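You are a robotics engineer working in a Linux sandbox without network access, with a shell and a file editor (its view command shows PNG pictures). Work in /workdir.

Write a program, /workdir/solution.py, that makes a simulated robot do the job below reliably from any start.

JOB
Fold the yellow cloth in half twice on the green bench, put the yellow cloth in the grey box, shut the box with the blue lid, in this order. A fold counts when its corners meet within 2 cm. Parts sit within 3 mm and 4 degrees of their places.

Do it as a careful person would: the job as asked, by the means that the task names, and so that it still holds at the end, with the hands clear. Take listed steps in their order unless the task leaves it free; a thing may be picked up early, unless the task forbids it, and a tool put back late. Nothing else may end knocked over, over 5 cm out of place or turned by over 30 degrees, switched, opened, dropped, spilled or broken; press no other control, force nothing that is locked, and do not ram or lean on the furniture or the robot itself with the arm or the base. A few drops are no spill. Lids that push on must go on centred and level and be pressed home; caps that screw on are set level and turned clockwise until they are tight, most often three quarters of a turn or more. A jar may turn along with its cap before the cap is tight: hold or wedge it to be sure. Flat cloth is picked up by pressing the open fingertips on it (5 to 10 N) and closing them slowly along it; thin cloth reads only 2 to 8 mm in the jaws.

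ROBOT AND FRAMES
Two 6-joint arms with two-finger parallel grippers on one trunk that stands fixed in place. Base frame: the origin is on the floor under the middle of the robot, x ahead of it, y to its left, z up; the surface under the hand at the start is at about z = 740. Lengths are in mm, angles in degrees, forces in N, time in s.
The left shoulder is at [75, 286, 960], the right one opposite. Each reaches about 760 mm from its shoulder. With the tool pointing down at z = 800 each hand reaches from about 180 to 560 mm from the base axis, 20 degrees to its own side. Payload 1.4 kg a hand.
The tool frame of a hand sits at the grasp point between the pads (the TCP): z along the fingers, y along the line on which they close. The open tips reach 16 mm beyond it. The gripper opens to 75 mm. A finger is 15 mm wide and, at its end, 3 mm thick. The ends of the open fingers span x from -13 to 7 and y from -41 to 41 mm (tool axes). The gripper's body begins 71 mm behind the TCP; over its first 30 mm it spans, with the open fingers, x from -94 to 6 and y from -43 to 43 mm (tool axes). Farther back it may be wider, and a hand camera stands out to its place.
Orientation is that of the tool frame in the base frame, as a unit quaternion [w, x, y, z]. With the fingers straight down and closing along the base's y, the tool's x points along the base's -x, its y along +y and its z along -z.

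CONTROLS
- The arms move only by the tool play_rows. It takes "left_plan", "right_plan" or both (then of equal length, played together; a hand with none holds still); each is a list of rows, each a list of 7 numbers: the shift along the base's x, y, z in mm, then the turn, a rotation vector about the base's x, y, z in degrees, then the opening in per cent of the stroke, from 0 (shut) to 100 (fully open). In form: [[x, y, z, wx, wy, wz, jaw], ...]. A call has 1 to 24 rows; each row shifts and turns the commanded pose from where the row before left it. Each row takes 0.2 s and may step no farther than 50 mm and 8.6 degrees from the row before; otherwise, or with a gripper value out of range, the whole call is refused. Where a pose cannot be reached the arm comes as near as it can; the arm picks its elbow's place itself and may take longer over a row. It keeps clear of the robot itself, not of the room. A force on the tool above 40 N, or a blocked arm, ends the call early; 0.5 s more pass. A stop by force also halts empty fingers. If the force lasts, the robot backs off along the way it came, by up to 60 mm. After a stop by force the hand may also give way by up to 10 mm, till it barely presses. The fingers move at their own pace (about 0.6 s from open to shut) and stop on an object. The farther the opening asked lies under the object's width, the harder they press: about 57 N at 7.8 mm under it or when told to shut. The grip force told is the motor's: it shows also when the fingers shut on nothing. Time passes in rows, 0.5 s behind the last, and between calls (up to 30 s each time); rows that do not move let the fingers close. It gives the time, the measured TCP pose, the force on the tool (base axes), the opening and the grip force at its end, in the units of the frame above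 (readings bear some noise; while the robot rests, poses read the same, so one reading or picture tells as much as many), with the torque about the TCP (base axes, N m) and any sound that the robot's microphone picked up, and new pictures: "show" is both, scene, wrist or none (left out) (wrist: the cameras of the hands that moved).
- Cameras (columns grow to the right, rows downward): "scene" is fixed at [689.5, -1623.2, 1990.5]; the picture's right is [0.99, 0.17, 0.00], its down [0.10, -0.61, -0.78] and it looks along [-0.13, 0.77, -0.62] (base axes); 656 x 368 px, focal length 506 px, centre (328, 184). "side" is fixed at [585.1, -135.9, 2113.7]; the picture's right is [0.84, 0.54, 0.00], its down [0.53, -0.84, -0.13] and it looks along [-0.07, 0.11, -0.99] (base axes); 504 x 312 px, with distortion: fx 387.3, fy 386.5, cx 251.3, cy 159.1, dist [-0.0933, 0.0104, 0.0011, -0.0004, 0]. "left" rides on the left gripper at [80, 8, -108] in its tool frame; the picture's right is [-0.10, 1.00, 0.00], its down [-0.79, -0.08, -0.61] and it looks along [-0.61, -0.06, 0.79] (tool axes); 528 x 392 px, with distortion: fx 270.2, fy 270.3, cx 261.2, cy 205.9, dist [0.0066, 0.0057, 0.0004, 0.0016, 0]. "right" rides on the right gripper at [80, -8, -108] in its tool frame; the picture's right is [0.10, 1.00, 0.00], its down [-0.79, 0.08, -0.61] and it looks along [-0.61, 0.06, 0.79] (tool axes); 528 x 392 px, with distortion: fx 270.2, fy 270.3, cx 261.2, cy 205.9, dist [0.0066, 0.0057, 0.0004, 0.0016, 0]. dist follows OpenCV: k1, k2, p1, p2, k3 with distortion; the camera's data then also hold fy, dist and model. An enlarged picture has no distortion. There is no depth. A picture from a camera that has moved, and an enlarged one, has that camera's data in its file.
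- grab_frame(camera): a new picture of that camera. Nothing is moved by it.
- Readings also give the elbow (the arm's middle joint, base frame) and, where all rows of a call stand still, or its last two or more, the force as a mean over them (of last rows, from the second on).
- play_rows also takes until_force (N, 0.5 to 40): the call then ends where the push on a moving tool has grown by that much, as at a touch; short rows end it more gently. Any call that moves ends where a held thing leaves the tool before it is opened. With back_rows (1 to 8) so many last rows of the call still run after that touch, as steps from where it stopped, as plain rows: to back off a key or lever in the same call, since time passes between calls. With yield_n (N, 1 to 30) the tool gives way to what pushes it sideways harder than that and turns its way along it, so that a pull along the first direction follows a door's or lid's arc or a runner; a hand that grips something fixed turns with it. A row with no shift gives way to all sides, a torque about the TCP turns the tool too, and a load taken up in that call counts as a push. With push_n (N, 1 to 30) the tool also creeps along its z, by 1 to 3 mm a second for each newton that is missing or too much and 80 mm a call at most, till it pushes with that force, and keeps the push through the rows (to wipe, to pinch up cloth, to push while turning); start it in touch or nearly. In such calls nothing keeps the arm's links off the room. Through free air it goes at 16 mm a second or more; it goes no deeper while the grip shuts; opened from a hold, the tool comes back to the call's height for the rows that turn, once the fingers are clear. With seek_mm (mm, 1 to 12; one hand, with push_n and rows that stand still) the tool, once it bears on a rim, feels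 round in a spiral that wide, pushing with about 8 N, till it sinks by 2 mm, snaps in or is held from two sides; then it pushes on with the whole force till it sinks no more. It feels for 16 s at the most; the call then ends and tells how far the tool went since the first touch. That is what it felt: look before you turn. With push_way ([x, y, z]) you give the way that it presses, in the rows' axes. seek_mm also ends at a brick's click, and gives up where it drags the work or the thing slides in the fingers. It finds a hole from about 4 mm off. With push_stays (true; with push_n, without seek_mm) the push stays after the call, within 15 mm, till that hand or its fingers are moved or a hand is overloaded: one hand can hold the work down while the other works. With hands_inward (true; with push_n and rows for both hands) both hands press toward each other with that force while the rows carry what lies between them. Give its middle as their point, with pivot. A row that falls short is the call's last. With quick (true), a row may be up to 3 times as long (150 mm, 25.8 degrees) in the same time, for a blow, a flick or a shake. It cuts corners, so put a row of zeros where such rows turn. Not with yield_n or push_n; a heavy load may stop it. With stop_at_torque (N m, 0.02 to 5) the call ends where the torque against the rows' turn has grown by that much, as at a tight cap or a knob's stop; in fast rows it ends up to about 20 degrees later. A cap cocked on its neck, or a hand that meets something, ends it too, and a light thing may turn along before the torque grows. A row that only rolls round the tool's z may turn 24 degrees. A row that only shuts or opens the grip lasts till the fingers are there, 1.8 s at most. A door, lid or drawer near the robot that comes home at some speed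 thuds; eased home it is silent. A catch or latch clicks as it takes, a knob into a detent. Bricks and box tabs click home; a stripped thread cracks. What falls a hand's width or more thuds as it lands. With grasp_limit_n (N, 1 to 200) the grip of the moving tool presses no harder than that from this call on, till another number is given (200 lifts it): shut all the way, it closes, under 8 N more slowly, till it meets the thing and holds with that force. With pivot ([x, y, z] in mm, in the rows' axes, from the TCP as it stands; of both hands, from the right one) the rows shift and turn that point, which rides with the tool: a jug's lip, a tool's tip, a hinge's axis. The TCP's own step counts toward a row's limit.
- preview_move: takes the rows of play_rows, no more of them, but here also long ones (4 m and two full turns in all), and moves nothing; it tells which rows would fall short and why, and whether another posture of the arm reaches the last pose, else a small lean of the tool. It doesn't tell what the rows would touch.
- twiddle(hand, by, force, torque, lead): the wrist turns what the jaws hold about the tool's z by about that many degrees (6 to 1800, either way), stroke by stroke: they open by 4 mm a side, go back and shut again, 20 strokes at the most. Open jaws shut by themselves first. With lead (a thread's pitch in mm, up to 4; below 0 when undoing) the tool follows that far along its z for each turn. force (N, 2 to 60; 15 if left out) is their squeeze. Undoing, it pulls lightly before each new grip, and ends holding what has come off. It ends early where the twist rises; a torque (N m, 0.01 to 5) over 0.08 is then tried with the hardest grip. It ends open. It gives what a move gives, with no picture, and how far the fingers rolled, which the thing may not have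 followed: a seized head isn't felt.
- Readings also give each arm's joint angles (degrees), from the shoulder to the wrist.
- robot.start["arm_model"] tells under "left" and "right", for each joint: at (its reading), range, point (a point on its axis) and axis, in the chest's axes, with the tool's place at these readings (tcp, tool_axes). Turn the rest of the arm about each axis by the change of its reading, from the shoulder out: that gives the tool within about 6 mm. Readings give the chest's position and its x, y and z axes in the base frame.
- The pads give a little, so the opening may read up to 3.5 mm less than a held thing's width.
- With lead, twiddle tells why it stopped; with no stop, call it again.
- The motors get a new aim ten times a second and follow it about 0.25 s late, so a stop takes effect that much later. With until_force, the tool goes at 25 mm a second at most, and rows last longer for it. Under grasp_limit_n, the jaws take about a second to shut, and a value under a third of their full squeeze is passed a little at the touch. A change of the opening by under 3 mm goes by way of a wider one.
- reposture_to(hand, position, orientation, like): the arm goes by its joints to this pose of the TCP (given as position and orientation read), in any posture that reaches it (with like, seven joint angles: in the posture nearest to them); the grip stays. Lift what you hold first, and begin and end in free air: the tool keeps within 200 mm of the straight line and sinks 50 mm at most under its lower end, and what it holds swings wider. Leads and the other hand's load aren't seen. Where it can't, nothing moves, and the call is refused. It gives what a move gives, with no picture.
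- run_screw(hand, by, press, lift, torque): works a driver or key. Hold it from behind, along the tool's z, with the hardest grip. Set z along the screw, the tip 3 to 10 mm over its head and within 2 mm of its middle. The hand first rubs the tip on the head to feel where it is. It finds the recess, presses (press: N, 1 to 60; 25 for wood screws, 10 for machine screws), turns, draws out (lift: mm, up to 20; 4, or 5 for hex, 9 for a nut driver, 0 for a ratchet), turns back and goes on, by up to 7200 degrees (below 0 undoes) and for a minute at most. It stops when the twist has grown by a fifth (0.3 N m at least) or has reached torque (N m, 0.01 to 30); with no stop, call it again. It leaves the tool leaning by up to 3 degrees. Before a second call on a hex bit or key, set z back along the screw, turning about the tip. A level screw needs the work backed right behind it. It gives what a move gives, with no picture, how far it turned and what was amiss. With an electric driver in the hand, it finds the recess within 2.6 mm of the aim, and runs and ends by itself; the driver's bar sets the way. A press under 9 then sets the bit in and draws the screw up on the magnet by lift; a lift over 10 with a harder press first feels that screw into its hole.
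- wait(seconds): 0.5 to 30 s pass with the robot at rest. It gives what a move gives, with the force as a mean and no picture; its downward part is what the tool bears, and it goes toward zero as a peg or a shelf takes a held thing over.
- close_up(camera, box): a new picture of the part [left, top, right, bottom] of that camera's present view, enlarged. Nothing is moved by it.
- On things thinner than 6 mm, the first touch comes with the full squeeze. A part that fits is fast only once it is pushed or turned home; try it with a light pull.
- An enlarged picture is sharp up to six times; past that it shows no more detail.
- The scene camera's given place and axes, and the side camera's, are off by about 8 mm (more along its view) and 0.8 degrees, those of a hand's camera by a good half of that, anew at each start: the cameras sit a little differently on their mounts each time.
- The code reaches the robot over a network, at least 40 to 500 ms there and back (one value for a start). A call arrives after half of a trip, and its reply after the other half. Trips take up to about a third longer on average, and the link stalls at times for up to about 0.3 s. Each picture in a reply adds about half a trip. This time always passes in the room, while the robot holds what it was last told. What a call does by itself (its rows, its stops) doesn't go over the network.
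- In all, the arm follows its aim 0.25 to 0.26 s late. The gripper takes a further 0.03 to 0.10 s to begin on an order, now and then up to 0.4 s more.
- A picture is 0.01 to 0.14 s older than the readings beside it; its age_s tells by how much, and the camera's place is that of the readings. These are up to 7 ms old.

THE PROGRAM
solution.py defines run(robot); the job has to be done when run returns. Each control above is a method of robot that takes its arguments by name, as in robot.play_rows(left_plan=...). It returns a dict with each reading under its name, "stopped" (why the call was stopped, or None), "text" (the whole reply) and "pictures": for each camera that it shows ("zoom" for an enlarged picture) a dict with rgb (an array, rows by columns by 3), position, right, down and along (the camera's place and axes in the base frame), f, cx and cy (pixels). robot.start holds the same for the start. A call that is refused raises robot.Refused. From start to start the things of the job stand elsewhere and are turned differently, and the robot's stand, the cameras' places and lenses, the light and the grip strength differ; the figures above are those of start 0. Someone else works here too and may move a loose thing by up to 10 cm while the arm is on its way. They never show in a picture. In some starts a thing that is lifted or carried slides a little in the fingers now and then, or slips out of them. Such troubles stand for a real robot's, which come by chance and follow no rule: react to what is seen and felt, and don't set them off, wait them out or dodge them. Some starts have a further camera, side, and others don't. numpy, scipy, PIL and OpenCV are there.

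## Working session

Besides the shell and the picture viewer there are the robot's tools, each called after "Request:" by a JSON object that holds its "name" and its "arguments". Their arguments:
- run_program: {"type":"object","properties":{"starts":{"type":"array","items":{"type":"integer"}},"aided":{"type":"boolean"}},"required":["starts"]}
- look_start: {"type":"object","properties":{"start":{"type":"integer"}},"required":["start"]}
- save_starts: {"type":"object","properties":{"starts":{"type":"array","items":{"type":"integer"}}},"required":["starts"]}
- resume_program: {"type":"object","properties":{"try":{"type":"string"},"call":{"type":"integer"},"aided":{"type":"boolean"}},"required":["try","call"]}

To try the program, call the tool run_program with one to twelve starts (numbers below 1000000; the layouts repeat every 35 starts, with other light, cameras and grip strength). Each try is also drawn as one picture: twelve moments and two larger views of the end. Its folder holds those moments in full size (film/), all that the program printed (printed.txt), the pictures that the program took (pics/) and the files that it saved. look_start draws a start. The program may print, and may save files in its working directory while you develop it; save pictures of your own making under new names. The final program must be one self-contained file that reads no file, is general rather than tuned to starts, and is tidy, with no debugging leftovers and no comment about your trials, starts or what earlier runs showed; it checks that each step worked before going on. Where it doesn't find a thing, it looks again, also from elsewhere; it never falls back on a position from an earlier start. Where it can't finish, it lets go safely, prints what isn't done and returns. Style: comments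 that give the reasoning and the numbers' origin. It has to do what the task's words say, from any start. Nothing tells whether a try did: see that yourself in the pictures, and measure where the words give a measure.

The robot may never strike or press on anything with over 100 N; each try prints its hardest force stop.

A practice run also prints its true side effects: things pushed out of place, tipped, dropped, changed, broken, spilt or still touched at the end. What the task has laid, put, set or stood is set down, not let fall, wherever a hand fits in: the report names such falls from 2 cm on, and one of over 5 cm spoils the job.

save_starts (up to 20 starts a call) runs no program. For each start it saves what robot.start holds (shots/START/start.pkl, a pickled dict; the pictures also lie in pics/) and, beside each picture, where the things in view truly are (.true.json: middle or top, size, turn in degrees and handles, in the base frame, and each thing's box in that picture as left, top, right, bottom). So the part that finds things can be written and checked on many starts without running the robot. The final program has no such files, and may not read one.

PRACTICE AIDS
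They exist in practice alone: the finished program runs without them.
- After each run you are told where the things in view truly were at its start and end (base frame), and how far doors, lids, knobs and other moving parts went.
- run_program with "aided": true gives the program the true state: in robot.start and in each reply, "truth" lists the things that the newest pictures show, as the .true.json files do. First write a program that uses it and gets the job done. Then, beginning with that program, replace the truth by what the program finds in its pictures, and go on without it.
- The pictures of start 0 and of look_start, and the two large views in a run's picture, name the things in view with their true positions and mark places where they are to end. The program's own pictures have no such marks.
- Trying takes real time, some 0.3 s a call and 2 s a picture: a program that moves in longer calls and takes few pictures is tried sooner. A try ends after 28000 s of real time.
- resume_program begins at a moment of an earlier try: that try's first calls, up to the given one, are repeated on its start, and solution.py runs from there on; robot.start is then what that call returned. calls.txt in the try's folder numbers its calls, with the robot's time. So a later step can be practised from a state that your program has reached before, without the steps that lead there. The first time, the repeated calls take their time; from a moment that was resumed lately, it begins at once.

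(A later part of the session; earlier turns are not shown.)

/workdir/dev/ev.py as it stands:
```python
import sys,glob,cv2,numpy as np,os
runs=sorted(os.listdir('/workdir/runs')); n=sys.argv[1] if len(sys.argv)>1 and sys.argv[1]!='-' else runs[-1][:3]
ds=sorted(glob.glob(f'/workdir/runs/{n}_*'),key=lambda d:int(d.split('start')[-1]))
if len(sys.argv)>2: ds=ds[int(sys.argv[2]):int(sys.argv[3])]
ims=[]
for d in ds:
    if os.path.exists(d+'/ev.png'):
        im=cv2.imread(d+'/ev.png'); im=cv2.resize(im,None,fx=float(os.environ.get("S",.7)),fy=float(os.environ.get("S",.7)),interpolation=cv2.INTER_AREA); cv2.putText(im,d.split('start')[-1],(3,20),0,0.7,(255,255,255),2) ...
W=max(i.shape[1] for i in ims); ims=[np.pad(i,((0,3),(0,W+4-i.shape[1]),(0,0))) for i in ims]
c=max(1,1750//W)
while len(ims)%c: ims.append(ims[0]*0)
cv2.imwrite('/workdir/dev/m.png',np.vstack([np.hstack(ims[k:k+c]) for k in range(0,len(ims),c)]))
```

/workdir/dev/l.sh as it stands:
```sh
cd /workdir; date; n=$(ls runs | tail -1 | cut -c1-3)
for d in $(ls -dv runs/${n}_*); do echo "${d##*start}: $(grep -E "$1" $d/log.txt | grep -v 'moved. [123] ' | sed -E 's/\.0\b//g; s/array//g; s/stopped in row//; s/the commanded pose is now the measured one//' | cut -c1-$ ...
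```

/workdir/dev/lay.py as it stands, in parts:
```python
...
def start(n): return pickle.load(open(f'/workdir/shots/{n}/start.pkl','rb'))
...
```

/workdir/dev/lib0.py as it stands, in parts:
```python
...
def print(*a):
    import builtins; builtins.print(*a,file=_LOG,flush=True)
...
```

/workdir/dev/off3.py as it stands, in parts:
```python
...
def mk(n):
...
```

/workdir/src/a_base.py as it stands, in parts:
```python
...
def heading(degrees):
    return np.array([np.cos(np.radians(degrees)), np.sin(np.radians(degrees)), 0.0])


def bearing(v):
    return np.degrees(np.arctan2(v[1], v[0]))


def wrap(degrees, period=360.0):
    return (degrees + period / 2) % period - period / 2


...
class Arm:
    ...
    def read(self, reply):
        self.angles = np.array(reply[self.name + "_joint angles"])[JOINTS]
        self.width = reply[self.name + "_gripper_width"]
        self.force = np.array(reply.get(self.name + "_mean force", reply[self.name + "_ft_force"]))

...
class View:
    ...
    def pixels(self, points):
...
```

```bash
cd /workdir; ls runs | tail -12; ls runs/105_*start2; python3 - <<'E'
import cv2,glob,numpy as np
ims=[]
for s in (1,2,4,22,23):
    d=glob.glob(f'runs/105_*start{s}')[0]
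    ims.append(cv2.imread(glob.glob(d+'/z*_strip.png')[0]))
cv2.imwrite('dev/m.png',np.hstack(ims))
E
W=80 bash dev/l.sh 'VAR|^extent|^tips' | cut -c1-330
```

```text
105_start1
105_start10
105_start12
105_start13
105_start14
105_start2
105_start22
105_start23
105_start3
105_start4
105_start8
105_start9
calls.txt
ev.png
film
film.png
log.txt
o_e.png
pics
printed.txt
solution.py
z01_inspect_l.png
z02_inspect_r.png
z03_strip.png
z04_inspect_l.png
z05_inspect_r.png
z06_tips.png
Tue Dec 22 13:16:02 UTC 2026
1: VAR {'al': (6, 6)}|extent [128, 129, 130, 130] [2.1, 2.4]|extents [119, 113] 4.5 3.1|tips 36.95 [[12, -29], [10, -1], [9, -1], [2, 7]]|
2: VAR {'al': (6, 6)}|extent [127, 128, 130, 132] [1.8, 2.2]|extents [121, 112] 3.6 6.8|tips 29.13 [[15, -22], [8, 7]]|
3: VAR {'al': (4, 10), 'offs': (-4, -1), 'i': 14}|extent [105, 129, 129, 128] [3.1, 2]|extents [129, 118] 3.4 3.1|tips -39.72 [[23, -26], [22, -13], [7, 4], [0, 6]]|
4: VAR {'al': (4, 10), 'offs': (-4, -1), 'i': 14}|extent [128, 128, 130, 131] [2.2, 2.2]|extents [121, 110] 6.4 3.4|tips 44.45 [[16, -31], [10, 4], [-4, 9]]|
8: VAR {'al': (4, 10), 'offs': (-4, -1), 'i': 14}|extent [123, 126, 129, None] [2.4, 2.5]|extents [114, 127] 11.8 1.6|
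9: VAR {'al': (4, 10), 'offs': (-4, -4), 'i': 16}|extent [111, 128, 130, None] [2.4, 1.5]|extents [129, 112] 3.5 3.3|tips -32.82 [[10, 7], [-19, 22]]|
10: VAR {'al': (4, 10), 'offs': (-4, -4), 'i': 16}|extent [105, 130, 133, 133] [2, 1.6]|extents [120, 106] 5.2 3|tips 43.17 [[24, -34], [25, -17], [11, -3], [4, 4]]|
12: VAR {'al': (4, 10), 'offs': (-7, 0), 'i': 16}|extent [103, None, 128, 130] [2.4, 2.2]|extents [129, 113] 5.7 2.8|tips -34.53 [[11, 5], [-21, 16]]|
13: VAR {'al': (4, 10), 'offs': (-7, 0), 'i': 16}|extent [106, 135, 130, 130] [3, 2.6]|
14: VAR {'al': (4, 10), 'offs': (-7, 0), 'i': 16}|extent [107, None, 131, 131] [2.4, 2.3]|extents [124, 112] 4.9 3.1|tips -9.3 [[7, 1], [-1, 6]]|
22: VAR {'al': (4, 10), 'offs': (-2, -1), 'drag1': 8}|extent [129, 130, 131, 132] [2.1, 2.2]|extents [121, 119] 3.9 3.4|tips 43.57 [[15, -37], [5, 5]]|
23: VAR {'al': (4, 10), 'offs': (-2, -1), 'drag1': 8}|extent [128, 129, 131, 130] [2.1, 1.8]|extents [118, 110] 4.1 3.3|tips 36.85 [[13, -26], [7, 3], [-3, 7]]|
```

View /workdir/dev/m.png

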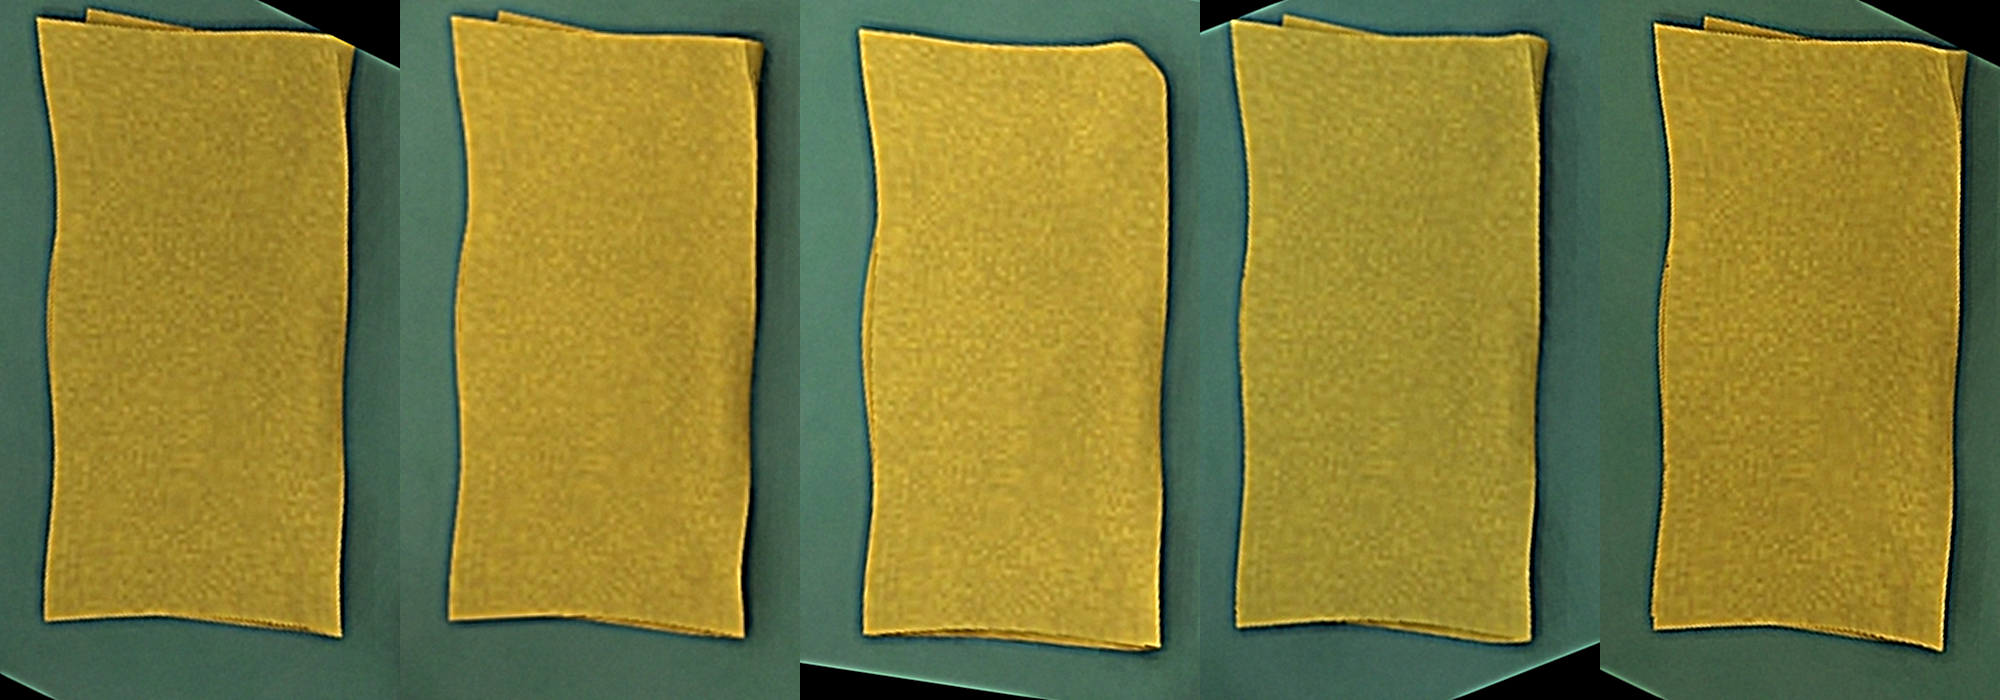

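```bash
cd /workdir; for n in $(ls runs | cut -c1-3 | sort -u | tail -62); do d=$(ls -d runs/${n}_* | head -1); echo "$n n=$(ls -d runs/${n}_* | wc -l) $(grep -m1 '^VAR=' $d/solution.py | cut -c1-260)"; done
```

```text
044 n=6 VAR={1:{},2:{},12:dict(extra=15),13:dict(extra=15),14:dict(opening=40,extra=15),15:dict(opening=40,extra=15)}
045 n=1 VAR={1:{},2:{},12:dict(extra=15),13:dict(extra=15),14:dict(opening=40,extra=15),15:dict(opening=40,extra=15)}
046 n=1 VAR={1:{},2:{},12:dict(extra=15),13:dict(extra=15),14:dict(opening=40,extra=15),15:dict(opening=40,extra=15)}
047 n=6 VAR={1:{},2:{},12:{},13:dict(opening=40),14:dict(opening=40),15:dict(opening=40)}
048 n=1 
049 n=6 VAR={2:dict(off=6,drag1=15,deep=24),12:dict(off=6,drag1=15,deep=24,diag=25),15:dict(off=6,drag1=15,deep=24,diag=25),7:dict(off=6,drag1=30,deep=26),28:dict(off=6,drag1=30,deep=26,diag=25),16:dict(off=4,drag1=15)}
050 n=6 VAR={2:dict(opening=38),12:dict(opening=38,diag=25),15:dict(diag=25),7:dict(opening=38),28:dict(opening=38,diag=25),16:dict()}
051 n=6 VAR={2:dict(final=25,spine=2,slide=11),7:dict(final=25,spine=2,slide=15),12:dict(final=30,spine=2,slide=11,diag=-20),15:dict(slide=11),28:dict(slide=15),13:dict(final=25,spine=2,slide=0)}
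052 n=8 VAR={2:dict(),7:dict(slope=14,lean=3),12:dict(diag=0,slope=14,sweep=.5),13:dict(diag=-40,lean=14),15:dict(final=30,wide=62),19:dict(diag=0,sweep=.5,lean=3),20:dict(diag=-25,slope=20,wide=42),24:dict(final=30,diag=-40,wide=62,sweep=.5)}
053 n=8 VAR={2:dict(),7:dict(),12:dict(),19:dict(),13:dict(final=0,spine=1),15:dict(final=0,spine=1),20:dict(final=0,spine=1),24:dict(final=0,spine=1)}
054 n=6 VAR={2:[(18,24,5,0),(28,19,5,0)],12:[(28,19,5,0),(18,24,8,0)],13:[(18,24,5,10),(28,19,5,10)],15:[(28,19,8,10),(18,24,8,20)],20:[(18,24,8,-6),(28,19,8,-6)],24:[(28,19,3,-6),(12,24,8,5)]}
055 n=7 VAR={"all":dict(ez=1),2:dict(),12:dict(blift=0),13:dict(blift=200,gtilt=8),15:dict(blift=0,gtilt=25,bias=10),19:dict(blift=60,bias=10,depth=38),20:dict(blift=0,depth=38,gtilt=8),24:dict(blift=110,bias=15,depth=38,gtilt=22)}
056 n=7 VAR={}
057 n=12 VAR={"all":dict(only2=1,ez=1,skew=7),0:dict(relow=5,reopen=54),3:dict(relow=5,reopen=54),9:dict(relow=5,reopen=54),14:dict(relow=5,reopen=54),21:dict(relow=5,reopen=54),25:dict(relow=5,reopen=54)}
058 n=8 VAR={"all":dict(only2=1,relays=[dict(diag=-70),dict(diag=50),dict(slope=35),dict(slope=-25),dict(twist=-25),dict(twist=25),dict(drag=20),{}])}
059 n=12 VAR={'all':dict(only2=1),0:dict(regrips=((9,42),),repress=5,slope=16,diag=15),2:dict(regrips=((9,42),),repress=5,slope=16,diag=15),19:dict(regrips=((9,42),),repress=5,slope=16,diag=35),20:dict(regrips=((9,42),),repress=5,slope=16,diag=35),24:dict(regrips=((9,4
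060 n=10 VAR={'rand':dict(reshift=[-5,0,5],htilt=[0,15],wiggle=[0,0,70])}
061 n=10 VAR={0:dict(entry=-45,hang=170),2:dict(entry=-45,hang=170),3:dict(entry=-45,hang=170,out=220),12:dict(entry=-45,hang=170,out=220),13:dict(entry=-45,hang=170,out=220,cross=80),9:dict(cross=80),15:dict(out=220),19:dict(out=220,cross=80)}
062 n=10 VAR={'all':dict(),9:dict(rx=38),13:dict(rx=38),15:dict(rx=55),2:dict(rx=55),12:dict(rx=28),24:dict(rx=28),0:dict(rx=38,rforce=5),3:dict(rx=55,rforce=5),19:dict(rx=38,ry=24),20:dict(rx=38,rforce=1.5)}
063 n=10 VAR={'all':dict(rd=14),9:dict(rx=38),13:dict(rx=38),15:dict(rx=55),2:dict(rx=55),12:dict(rx=28),24:dict(rx=28),0:dict(rx=38,rforce=5),3:dict(rx=75),19:dict(rx=38,ry=24),20:dict(rx=38,rforce=1.5)}
064 n=10 VAR={'all':dict(spike=1),9:dict(slide=1),13:dict(slide=1,steps=(16,)),15:dict(slide=1,steps=(10,10)),2:dict(slide=1,wiggle=60),12:dict(slide=1,steps=(10,10),wiggle=60),24:dict(),0:dict(steps=(16,)),3:dict(steps=(10,10)),19:dict(wiggle=60),20:dict(steps=(10,10)
065 n=12 VAR={'all':dict(only2=1,count=8,relays=dict(diag=[-40,50],slope=[-15,30],slope0=[-15,20],slope2=[-8,8],lean2=[25,50],lean0=[0,35],low=[10,24],drag=[10,80],skim=[5,60],speed=[30,110],slack=[-3,7],twist=[-15,15],twistl=[-15,15],tiltl=[24,36],tiltr=[24,36],askew=
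066 n=10 VAR={'all':dict(only2=1,evs=1,reshift=0),2:dict(reopen=40),9:dict(reopen=40),12:dict(reopen=40),13:dict(reopen=40),14:dict(reshift=-8),15:dict(reshift=-8)}
067 n=10 VAR={'all':dict(only2=1,evs=1,reshift=0,reopen=44),0:dict(push=0),2:dict(push=0),3:dict(push=0,down=0),9:dict(push=6),12:dict(push=6),13:dict(push=9),14:dict(push=9),15:dict(push=0,lean1=-15),21:dict(push=6,lean1=-15),24:dict(push=6,lean1=0)}
068 n=6 VAR={2:dict(relays1=[dict(sa=20),dict(sa=-20),dict(sb=25),dict(sb=-25),dict(sc=15),dict(sc=-15),dict(slope1=25),dict(slope1=-25),dict()]),12:dict(relays1=[dict(sa=20),dict(sa=-20),dict(sb=25),dict(sb=-25),dict(sc=15),dict(sc=-15),dict(slope1=25),dict(slope1=-2
069 n=10 VAR={'all':dict(only2=1,evs=1,reshift=0,reopen=54,toe1=18),0:dict(),2:dict(),3:dict(sb=20),9:dict(sb=20),12:dict(sb=20,slope1=-20),13:dict(sb=20,slope1=-20),14:dict(toe1=30),15:dict(toe1=30,sb=20,slope1=-20),21:dict(twist1=8,toe1=24,sa=20),24:dict(twist1=8,toe
070 n=10 VAR={'all':dict(spike=1)}
071 n=1 
072 n=6 VAR={0:dict(dl=16),1:dict(dl=22),2:dict(dl=28),3:dict(dl=22,mode='z'),5:dict(dl=28,mode='z'),9:dict(dl=16,mode='z')}
073 n=12 VAR={n:dict(pin=i%2,dl=(20,27,34)[i//2%3],tl=(15,38)[i//6]) for i,n in enumerate([0,1,2,3,4,5,7,8,9,10,12,13])}
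074 n=12 VAR={}
075 n=12 VAR={n:dict(sw=(9,15)[i%2],swf=(2,5)[i//2%2],oi=4) for i,n in enumerate([0,1,2,3,4,5,7,8,9,10,12,13])}
076 n=12 VAR={0:dict(),1:dict(),2:dict(s=12),3:dict(s=12),4:dict(o_r=56),5:dict(o_r=56),7:dict(o_r=56,s=12),8:dict(o_r=56,s=12),9:dict(o_r=75),10:dict(o_r=75),11:dict(o_r=75,s=12),12:dict(o_r=75,s=12)}
077 n=12 VAR={n:dict(o_r=75,slope=3) for n in (1,3,5,8,10,12)}
078 n=12 VAR={**{n:dict(o_l=66) for n in (1,3,5,8)},**{n:dict(diag=0,h=35) for n in (2,7,10,12)}}
079 n=12 VAR={**{n:dict(h=40) for n in (1,3,5,8)},**{n:dict(o_l=45,h=40,slope=-8) for n in (2,7,10,12)}}
080 n=12 VAR={'all':dict(relays=[dict(diag=15),dict(diag=-35),dict(slope=14),dict(slope=-14),dict(toes2=(12,12)),dict(toes2=(-12,-12)),dict(twist=10),dict(twist=-10),dict()])}
081 n=12 VAR={**{n:dict(skew=4.5) for n in (0,2,7,10)},**{n:dict(skew=8,si=9) for n in (1,4,9,12)},**{n:dict(ptoes=(10,10),si=10,i=15) for n in (3,8,13,14)}}
082 n=12 VAR={**{k:dict(skew=2) for k in (0,2,4,8,10,13)},**{k:dict(skew=0,along=0) for k in (1,3,7,9,12,14)}}
083 n=7 VAR={**{k:dict(skew=4.5) for k in (2,10,13)},**{k:dict(skew=0) for k in (1,3,12,14)}}
084 n=12 VAR={**{k:dict(m=-1) for k in (0,1,2,3,7,8,10,12)},**{k:dict(diag=55) for k in (4,9,13,14)}}
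085 n=12 VAR={**{k:dict(m=-1) for k in (0,2,3,10,12,14)},**{k:dict(m=1) for k in (4,9,13,15,22,23)}}
086 n=12 VAR={**{k:dict(ex=8,i=5) for k in (0,1,2)},**{k:dict(ex=12,i=6) for k in (3,4,7)},**{k:dict(ex=12,i=8) for k in (8,9,10)},**{k:dict(ex=16,i=8) for k in (12,13,14)}}
087 n=12 VAR={**{k:dict(gd=34,axis=45) for k in (1,2,3)},**{k:dict(gd=42,axis=45) for k in (4,8,9)},**{k:dict(gd=32,axis=35) for k in (10,12,13)},**{k:dict(gd=40,axis=35) for k in (14,22,23)}}
088 n=12 VAR={**{k:dict(axis=25,extra=0,bias=1) for k in (1,2,3)},**{k:dict(axis=25,extra=9,bias=1) for k in (4,8,9)},**{k:dict(axis=10,extra=0,least=22,bias=1,roll=2) for k in (10,12,13)},**{k:dict(axis=35,extra=0,bias=.8) for k in (14,22,23)}}
089 n=12 VAR={**{k:dict(w0=46) for k in (1,2,3,4)},**{k:dict(w0=46,shove=28,tforce=6,side=5) for k in (8,9,10,12)},**{k:dict(w0=64,shove=28,troll=3) for k in (13,14,22,23)}}
090 n=12 VAR={**{k:dict(i=16) for k in (1,2,3,4)},**{k:dict(i=23) for k in (8,9,10,12)},**{k:dict(i=30,near=34) for k in (13,14,22,23)}}
091 n=12 VAR={}
092 n=4 VAR={0:dict(y=-60),1:dict(y=-30),2:dict(y=0),3:dict(y=30)}
093 n=12 VAR={}
094 n=12 VAR={'all':dict(i=10),2:dict(i=8),12:dict(i=8),22:dict(i=8),3:dict(i=8),13:dict(i=13),14:dict(i=13),23:dict(i=13),4:dict(i=13)}
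095 n=12 VAR={'all':dict(i=9)}
096 n=12 VAR={1:dict(ex=8),2:dict(ex=8,single=1),3:dict(ex=12,g=45,a=45,b=45),4:dict(ex=12),8:dict(ex=12,single=1,a=25,b=90),9:dict(ex=15,g=45,a=45,b=45),10:dict(ex=8,si=26,pt=(36,24),ct=31),12:dict(ex=12,si=26,pt=(36,24),ct=31,single=1,g=45,a=60,b=60),13:dict(ex=12,si
097 n=12 VAR=(lambda N:{**{k:dict(offs=(-19,-1)) for k in (1,2,3)},**{k:dict(offs=(-19,-1),**N) for k in (4,8,9)},**{k:dict(offs=(.5,-20)) for k in (10,12,13)},**{k:dict(offs=(.5,-20),**N) for k in (14,22,23)}})(dict(toes=(0,0),sa=0,sb=0,slope1=0))
098 n=12 VAR=(lambda N:{**{k:dict(open1=55,offs=(-9,-10.5),**N) for k in (1,2,3)},**{k:dict(open1=55,offs=(-9,-10.5)) for k in (4,8,9)},**{k:dict(open1=44,offs=(-11,-12.5),**N) for k in (10,12,13)},**{k:dict(offs=(-7,-17),**N) for k in (14,22,23)}})(dict(toes=(0,0),sa=
099 n=12 VAR={**{k:dict(offs=(-6,-10.5),depth=30) for k in (1,2,3)},**{k:dict(offs=(-6,-10.5),depth=22) for k in (4,8,9)},**{k:dict(offs=(-3.5,-8),depth=30) for k in (10,12,13)},**{k:dict(offs=(-8,-9),depth=38,open1=60) for k in (14,22,23)}}
100 n=12 VAR={1:dict(),2:dict(nudge=1),3:dict(nudge=1,w0=56),4:dict(inset=80),8:dict(inset=80,nudge=1),9:dict(inset=80,nudge=1,w0=56),10:dict(over=32),12:dict(over=32,nudge=1),13:dict(over=32,inset=80,sf=2),14:dict(over=32,inset=80,sf=5,nudge=1,w0=38),22:dict(inset=100
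101 n=12 VAR={1:dict(),2:dict(pw=64,w0=40),3:dict(w0=40,shove=30),4:dict(pw=64,ta=5),8:dict(comb=0,ta=5,w0=40),9:dict(comb=0,pw=64,tway=25),10:dict(comb=0,tway=25,w0=40),12:dict(comb=0,pw=64,shove=34),13:dict(edge='C',comb=0,tway=0),14:dict(edge='C',comb=0,pw=64,tway=0
102 n=12 VAR={1:dict(),2:dict(pw=64),3:dict(pw=64),4:dict(pw=64,share=.68),8:dict(share=.68),9:dict(pw=75),10:dict(pw=64,rdrag=70),12:dict(pw=64,sym=1),13:dict(pw=64,share=.35),14:dict(pw=40),22:dict(pw=64,rdrag=0),23:dict(pw=75,share=.62)}
103 n=12 VAR={1:dict(draws=(4,0,0)),2:dict(draws=(4,0,-5)),3:dict(draws=(0,4,0)),4:dict(draws=(8,-6,0)),8:dict(draws=(8,0,-5)),9:dict(draws=(0,0,-5)),10:dict(draws=(12,-12,0)),12:dict(draws=(4,-6,-5),pw=45,pw2=45),13:dict(draws=(8,0,0),pw=45,pw2=45),14:dict(draws=(6,0,
104 n=12 VAR={**{k:dict(pw=45,pw2=45,d1=0,d2=-12) for k in (1,2,3)},**{k:dict(pw=45,pw2=45,d1=3,d2=-8) for k in (4,8,9)},**{k:dict(pw=62,pw2=55,d1=0,d2=-16) for k in (10,12,13)},**{k:dict(pw=62,pw2=45,d1=-4,d2=-8) for k in (14,22,23)}}
105 n=12 VAR={**{k:dict(al=(6,6)) for k in (1,2)},**{k:dict(al=(4,10),offs=(-4,-1),i=14) for k in (3,4,8)},**{k:dict(al=(4,10),offs=(-4,-4),i=16) for k in (9,10)},**{k:dict(al=(4,10),offs=(-7,0),i=16) for k in (12,13,14)},**{k:dict(al=(4,10),offs=(-2,-1),drag1=8) for k
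```

```bash
cd /workdir; grep -m1 '^VAR=' runs/067_start0/solution.py; grep -m1 '^VAR=' runs/069_start0/solution.py; ls runs/067_start0 runs/069_start0; S=.62 X=900 python3 dev/ev.py 067 0 12; cp dev/m.png dev/m2.png;  S=.62 X=900 python3 dev/ev.py 069 0 12
```

```text
VAR={'all':dict(only2=1,evs=1,reshift=0,reopen=44),0:dict(push=0),2:dict(push=0),3:dict(push=0,down=0),9:dict(push=6),12:dict(push=6),13:dict(push=9),14:dict(push=9),15:dict(push=0,lean1=-15),21:dict(push=6,lean1=-15),24:dict(push=6,lean1=0)}
VAR={'all':dict(only2=1,evs=1,reshift=0,reopen=54,toe1=18),0:dict(),2:dict(),3:dict(sb=20),9:dict(sb=20),12:dict(sb=20,slope1=-20),13:dict(sb=20,slope1=-20),14:dict(toe1=30),15:dict(toe1=30,sb=20,slope1=-20),21:dict(twist1=8,toe1=24,sa=20),24:dict(twist1=8,toe1=24,sa=20,sb=20,slope1=-20)}
runs/067_start0:
calls.txt
ev.png
film.png
log.txt
o_e.png
printed.txt
s1_48.ck
s2_102.ck
solution.py
z01_inspect_l.png
z02_inspect_r.png
z03_inspect_l.png
z04_inspect_r.png
z05_inspect_l.png
z06_inspect_r.png

runs/069_start0:
calls.txt
ev.png
film.png
log.txt
o_e.png
printed.txt
s1_47.ck
s2_84.ck
solution.py
z01_inspect_l.png
z02_inspect_r.png
z03_inspect_l.png
z04_inspect_r.png
```

View /workdir/dev/m2.png

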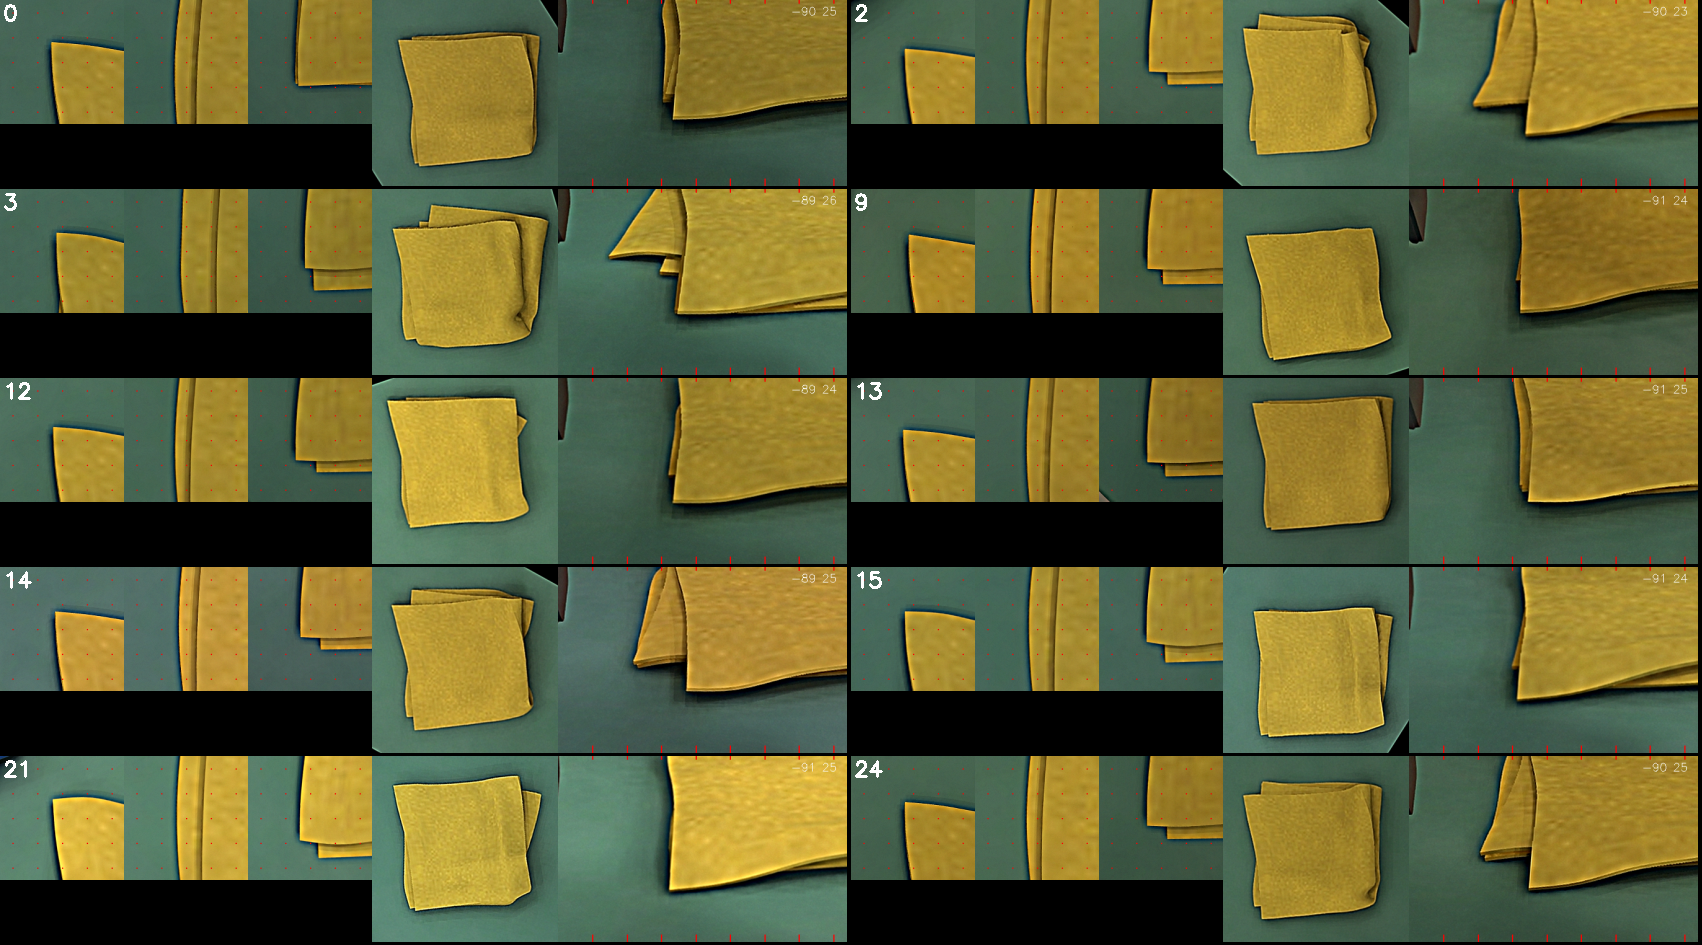

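View /workdir/dev/m.png

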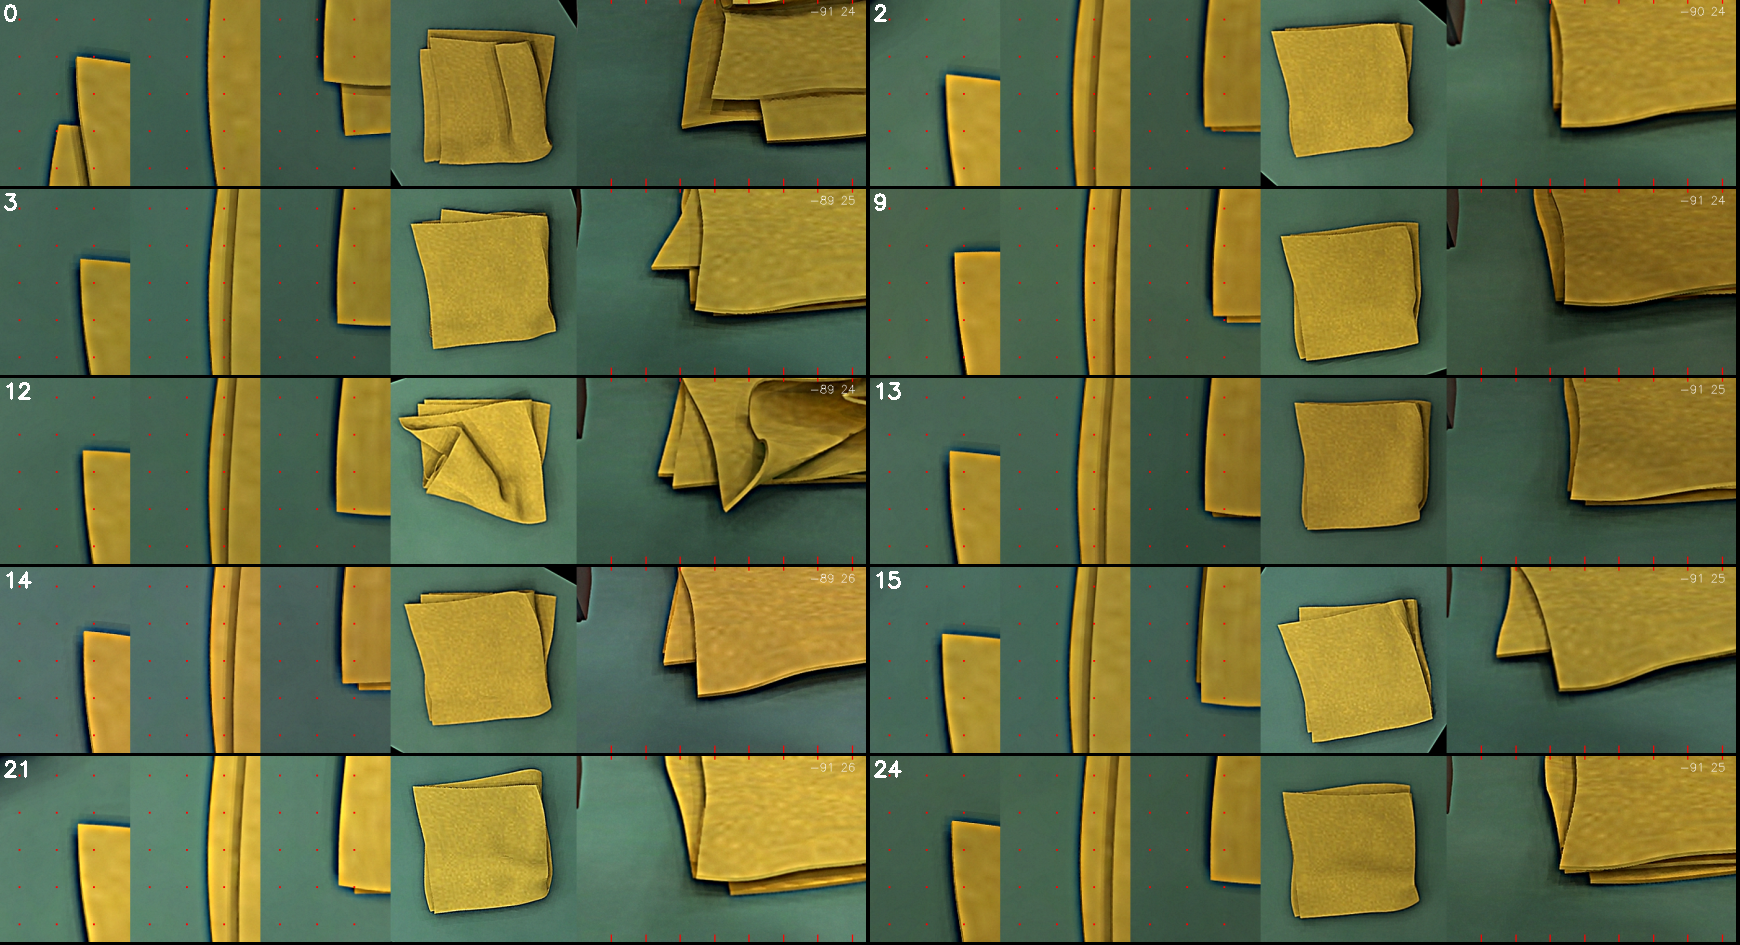

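```bash
cd /workdir; ls shots | head -50 | tr '\n' ' '; ls shots/1 shots/1/pics; cat dev/t_shape.py; cat dev/t_bow.py; cat dev/off3.py
```

```text
0 1 10 11 12 13 14 15 16 17 18 19 2 20 21 22 23 24 25 26 27 28 29 3 30 31 32 33 34 4 5 6 7 8 9 shots/1:
pics
start.pkl

shots/1/pics:
000_left.json
000_left.png
000_left.true.json
000_right.json
000_right.png
000_right.true.json
000_scene.json
000_scene.png
000_scene.true.json
000_side.json
000_side.png
000_side.true.json
exec(open('/workdir/dev/off2.py').read().split("if __name__")[0])
from multiprocessing import Pool
def one(d):
    arms,views,T=load(d); S=views[:10]; sheet,ok=calibrate(arms,S,find_cloth(S,740),740.)
    k0=sheet.facing(AHEAD); X=unit(sheet.normals[k0]-sheet.normals[k0-2]); Y=np.cross(UP,X)
    pts=[sheet.on_edge((k+k0)%4,t)-sheet.middle for k in range(4) for t in np.arange(8)/8]
    return np.array(pts)@np.c_[X,Y]
np.set_printoptions(precision=1,suppress=True,linewidth=200)
with Pool(4) as p: R=np.array(p.map(one,sorted(glob.glob('runs/087_*'))))
print(np.c_[R.mean(0),R.std(0)])
exec(open('/workdir/dev/off2.py').read().split("if __name__")[0])
from multiprocessing import Pool
def one(d):
    arms,views,T=load(d); S=views[:10]; sheet,ok=calibrate(arms,S,find_cloth(S,740),740.)
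    k0=sheet.facing(AHEAD); out=[]
    for k in range(4):
        k=(k+k0)%4; out.append([sheet.bows[k]@np.sin(np.pi*t*(1+np.arange(5))) for t in(.125,.25,.375,.5,.625,.75,.875)])
    V=views[16:18]
    for v in V: v.place,v.axes=v.arm.camera(v.angles)
    s=trace_sheet(V,sheet.middle[2],10.); k=s.facing(heading(135))
    ang=[wrap(bearing(s.edges[(k+j)%4])-bearing(s.edges[k])-90*j) for j in range(4)]
    b=[[s.bows[(k+j)%4]@np.sin(np.pi*t*(1+np.arange(5))) for t in(.25,.5,.75)] for j in (0,2)]
    return d,np.round(out).astype(int).tolist(),np.round(s.lengths[(k+np.arange(4))%4]),np.round(ang,1),np.round(b).astype(int).tolist()
with Pool(4) as p:
    for r in p.map(one,sorted(glob.glob('runs/080_*'))): print(*r)
import pickle,sys,json,glob,os
os.chdir('/tmp')
src=''.join(open('/workdir/src/'+f).read() for f in ('a_base.py','b_job.py','c_cloth.py','d_lid.py','dbg.py'))
exec(src); D.update(pt=(30,12),ct=24); P=D
class R:
    def __init__(s,n): s.start=pickle.load(open(f'/workdir/shots/{n}/start.pkl','rb'))
    def preview_move(s,**k): return {'text':''}
def mk(n):
    rig=Rig(R(n)); t={k['name']:k for f in glob.glob(f'/workdir/shots/{n}/pics/*.true.json') for k in (lambda j:j if isinstance(j,list) else j.get('things',j.get('truth')))(json.load(open(f)))}
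    rig.size=303.; 
    for nm,k,z in (('box','grey box',785),('lid','blue lid',749)):
        rig.places[nm]=(np.r_[t[k]['centre'][:2],z],turn(UP*t[k]['yaw']))
    e=t['grey box']['centre'][0]-210
    rig.free=(GRID[...,0]>e)&(rig.free==rig.free)
    for nm,h in (('box',100),('lid',102)):
        p=rig.places[nm]; rig.free&=np.abs(((GRID-p[0])@p[1])[...,:2]).max(-1)>h
    return rig,t
if __name__=='__main__':
    rig,t=mk(int(sys.argv[1])); rig.places['lid'][0][1]-=float(sys.argv[2]); print(rig.places)
    size=rig.size
    for angle in (-35,-40,-45,-50,-55):
      print(angle)
      for x in range(380,510,20):
        row=''
        for y in range(-100,110,20):
            site=np.array([x,y,740.])
            grips = pair(rig, site + UP, angle + 90, size / 2 - 15, (P["near"], P["far"]))
            g=rig.gap(hull([grips], STROKE))>15; r=in_reach(grips,12)
            path = strip_laying(rig, site, angle, size - 16); path.append(shifted(path[-1], 30 * heading(angle) - 10 * UP))
            if not (g and r): row+='   '+('g' if not g else ' ')+('r' if not r else ' ')+'    '; continue
            st=[max(arm.ease(*pose)[1] for arm,pose in poses.items()) for poses in path]
            row+=f'{max(st):4.0f}/{rig.gap(hull([eased(p) for p in path],30)):3.0f} '
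        print(x,row)
```

```bash
cd /workdir; python3 - <<'E'
import os
exec(open('/workdir/dev/off3.py').read().split("if __name__")[0])
ims=[]
for n in (1,2,4,22,23,12):
    rig,t=mk(n); p=rig.robot.start['pictures']['side']; v=View(p); c=np.array(t['yellow cloth']['corners']); M=c.mean(0)
    e=c[1]-c[0]; a=wrap(bearing(e),90); X=heading(a); Y=heading(a+90)
    print(n,np.round((c-M)@np.c_[X,Y]).tolist(), {k:v for k,v in t['yellow cloth'].items() if k not in('corners',)} if n==1 else '')
    ax=180-.6*np.arange(600); g=M+ax[:,None,None]*X+ax[None,:,None]*Y
    px=v.pixels(g).reshape(600,600,2).astype(np.float32); ims.append(cv2.remap(v.rgb,px[...,0],px[...,1],cv2.INTER_CUBIC)[...,::-1])
cv2.imwrite('/workdir/dev/m.png',np.vstack([np.hstack(ims[:3]),np.hstack(ims[3:])]))
E
```

```text
1 [[151.0, -154.0], [151.0, 149.0], [-152.0, 154.0], [-151.0, -149.0]] {'name': 'yellow cloth', 'centre': [479.0, -72.0, 741.0], 'top_z': 742.0, 'box': [-17, 141, 108, 286]}
2 [[152.0, -154.0], [152.0, 149.0], [-152.0, 154.0], [-151.0, -149.0]] 
4 [[152.0, -153.0], [152.0, 148.0], [-152.0, 154.0], [-151.0, -149.0]] 
22 [[-149.0, -151.0], [154.0, -151.0], [149.0, 150.0], [-154.0, 152.0]] 
23 [[-148.0, -151.0], [154.0, -151.0], [148.0, 151.0], [-155.0, 150.0]] 
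12 [[152.0, -153.0], [152.0, 149.0], [-152.0, 154.0], [-151.0, -149.0]] 
```

View /workdir/dev/m.png

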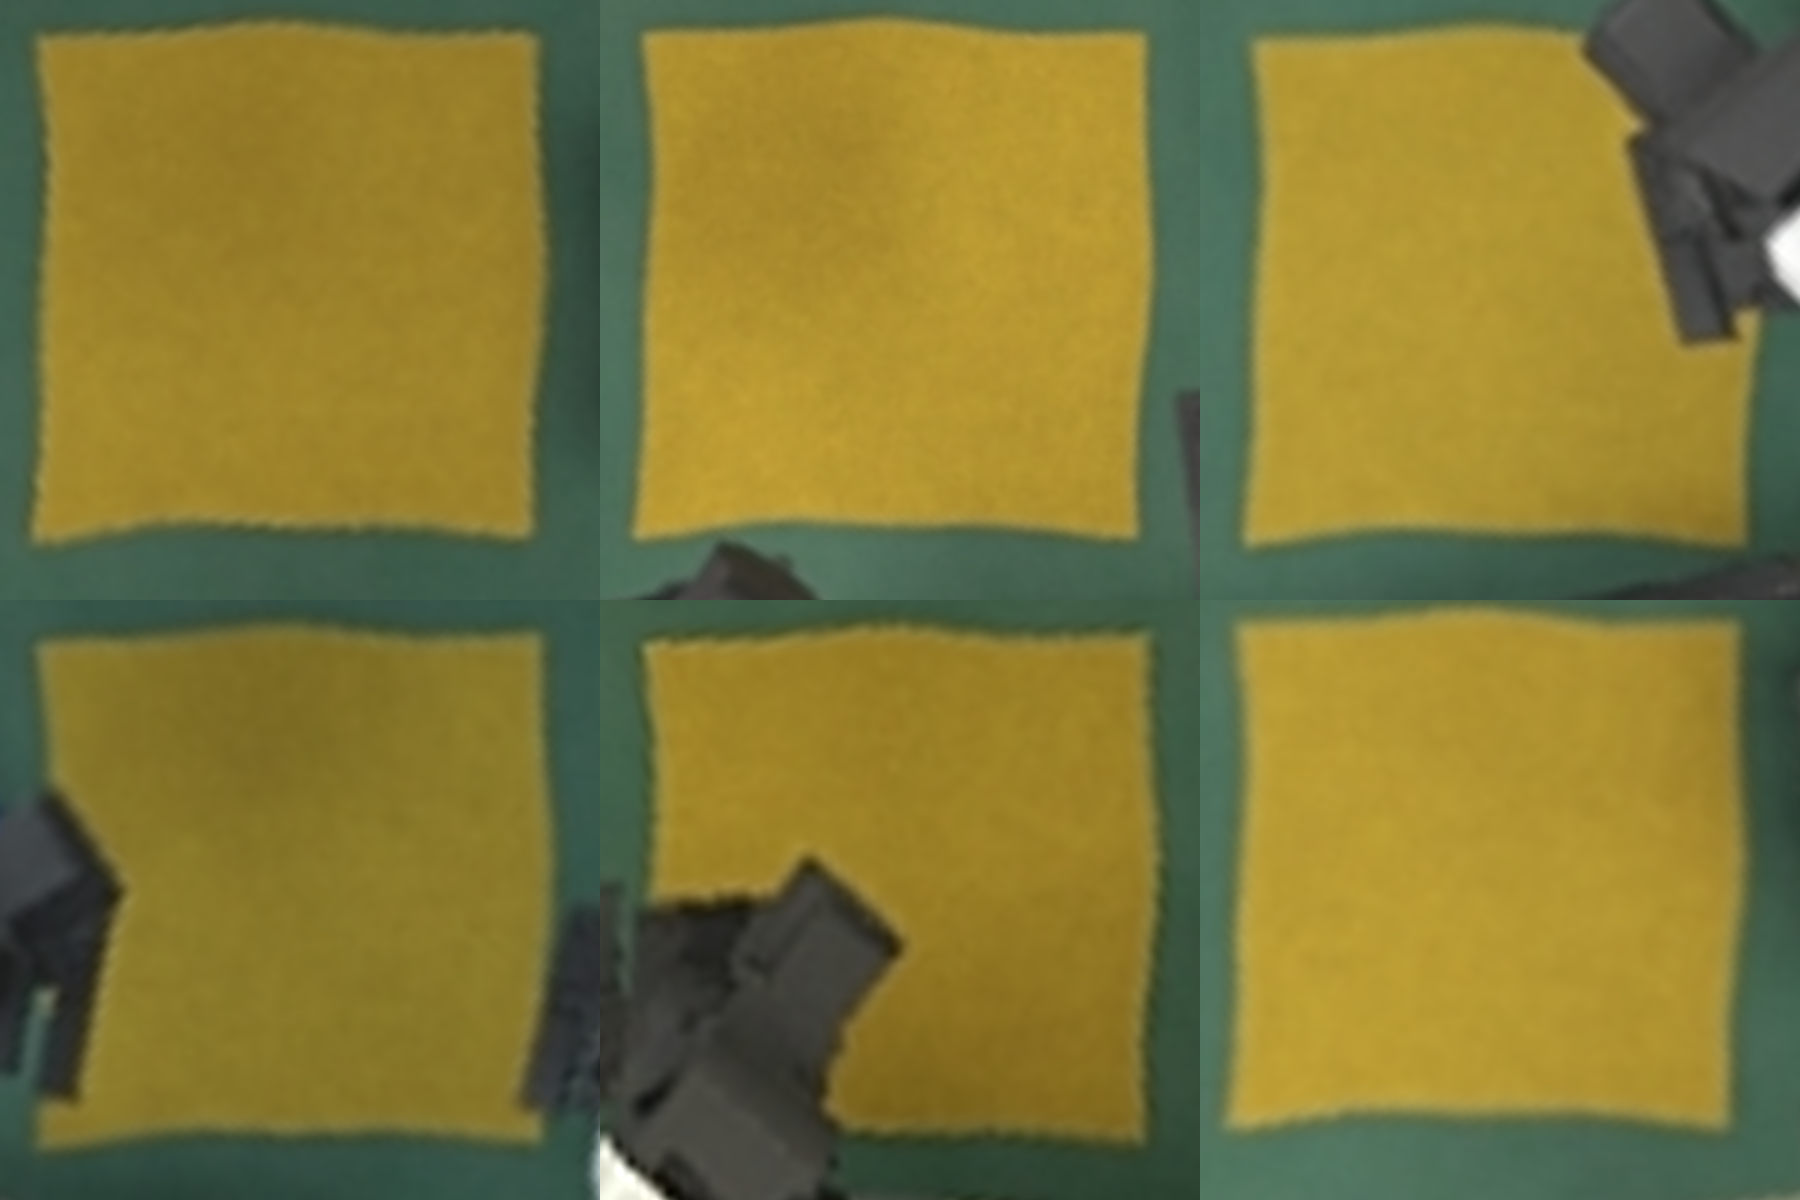

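```bash
cd /workdir; cat dev/t_flip.py; echo ----; cat dev/t_away.py; echo ----; cat dev/t_x.py; echo; grep -l -i "rotate\|spin\|turn_sheet\|quarter_turn" dev/e*.py; for n in 071 072 073 074 075 084 085 086 091 092 093 095 096 097 098 099; do d=$(ls -d runs/${n}_* | head -1); echo "$n: $(sed -n '/^VAR=/,$p' $d/solution.py | grep -E '^def ' | sed -E 's/def ([a-z_0-9]*).*/\1/' | tr '\n' ' ')"; done
```

```text
import pickle,types,sys
exec(open('/workdir/src/a_base.py').read()); exec(open('/workdir/src/b_job.py').read())
def note(*a): pass
st=pickle.load(open('/workdir/shots/0/start.pkl','rb'))
rig=Rig(types.SimpleNamespace(start=st)); print(rig.left.lengths, rig.left.shoulder, rig.left.base, rig.left.limits.tolist(), rig.left.wrist)
T=((26,26),(20,32),(32,20),(14,38),(38,14),(8,44),(44,8))
for th in (45,35,20,0):
  for name,lean,z in (('pick',3,741),('rel0',0,750),('rel-20',-20,750)):
    print('theta',th,name)
    for x in range(280,560,20):
        row=''
        for y in range(-160,121,20):
            ok=[i for i,t in enumerate(T) if all(a.reaches(*p,4.0) for a,p in pair(rig,np.array([x,y,z*1.]),th,110,t,lean).items())]
            row+=str(ok[0]) if ok else '.'
        if row.strip('.'): print(' ',x,row)
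----
import pickle,types,sys
exec(open('src/a_base.py').read()); exec(open('src/b_job.py').read())
def note(*a): pass
st=pickle.load(open('shots/1/start.pkl','rb'))
rig=Rig(types.SimpleNamespace(start=st))
for angle in (-55,-45,-35):
    print('angle',angle)
    h=heading(angle)
    for x in range(360,520,20):
        row=''
        for y in range(-40,161,40):
            site=np.array([x,y,740.])
            rel=pair(rig,site+(57+15)*h+14*UP,angle,285,(10,10),-10)
            c=[a.ease(*p)[1] for a,p in rel.items()]
            t=pinch_tilts(rig,SECOND,site,wrap(angle+90,180),140,10)
            row+=f'  {c[0]:3.0f}/{c[1]:3.0f} {"--" if t is None else int(t[0]):>2}'
        print(x,row)
----
import pickle,types,sys
exec(open('/workdir/src/a_base.py').read()); exec(open('/workdir/src/b_job.py').read()); exec(open('/workdir/dev/e21.py').read())
st=pickle.load(open('/workdir/shots/0/start.pkl','rb'))
rig=Rig(types.SimpleNamespace(start=st)); a=rig.left
for p in ((460,75),(575,-3),(520,150)):
  for s in (1,-1):
    print(p,s,[y for y in range(-130,60,10) if a.reaches(*blade(np.array([*p,742.]),y,55,35,s),4)])

dev/e19.py
dev/e20.py
dev/e22.py
dev/e24.py
dev/e27.py
dev/e32.py
dev/e33.py
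071: 
072: squeeze corner_at fold_strip run 
073: squeeze corner_at let_go fold_strip run 
074: let_go tz pinch_strip run 
075: let_go tz pinch_strip run 
084: let_go run 
085: let_go packet_laying relays run 
086: let_go fold_sheet pinch_strip run 
091: let_go tz run 
092: run run 
093: let_go tz run 
095: tz ev_corner side_look corner_outline find_grip gather top_view stow run 
096: let_go fold_sheet margin pinch_strip strip_pic packet_pic pull_back stage run 
097: let_go margin pinch_strip strip_pic packet_pic side_look corner_outline find_grip gather stage run 
098: let_go margin pinch_strip strip_pic packet_pic side_look corner_outline find_grip gather stage run 
099: let_go margin pinch_strip strip_pic packet_pic pack zoom stage run 
```

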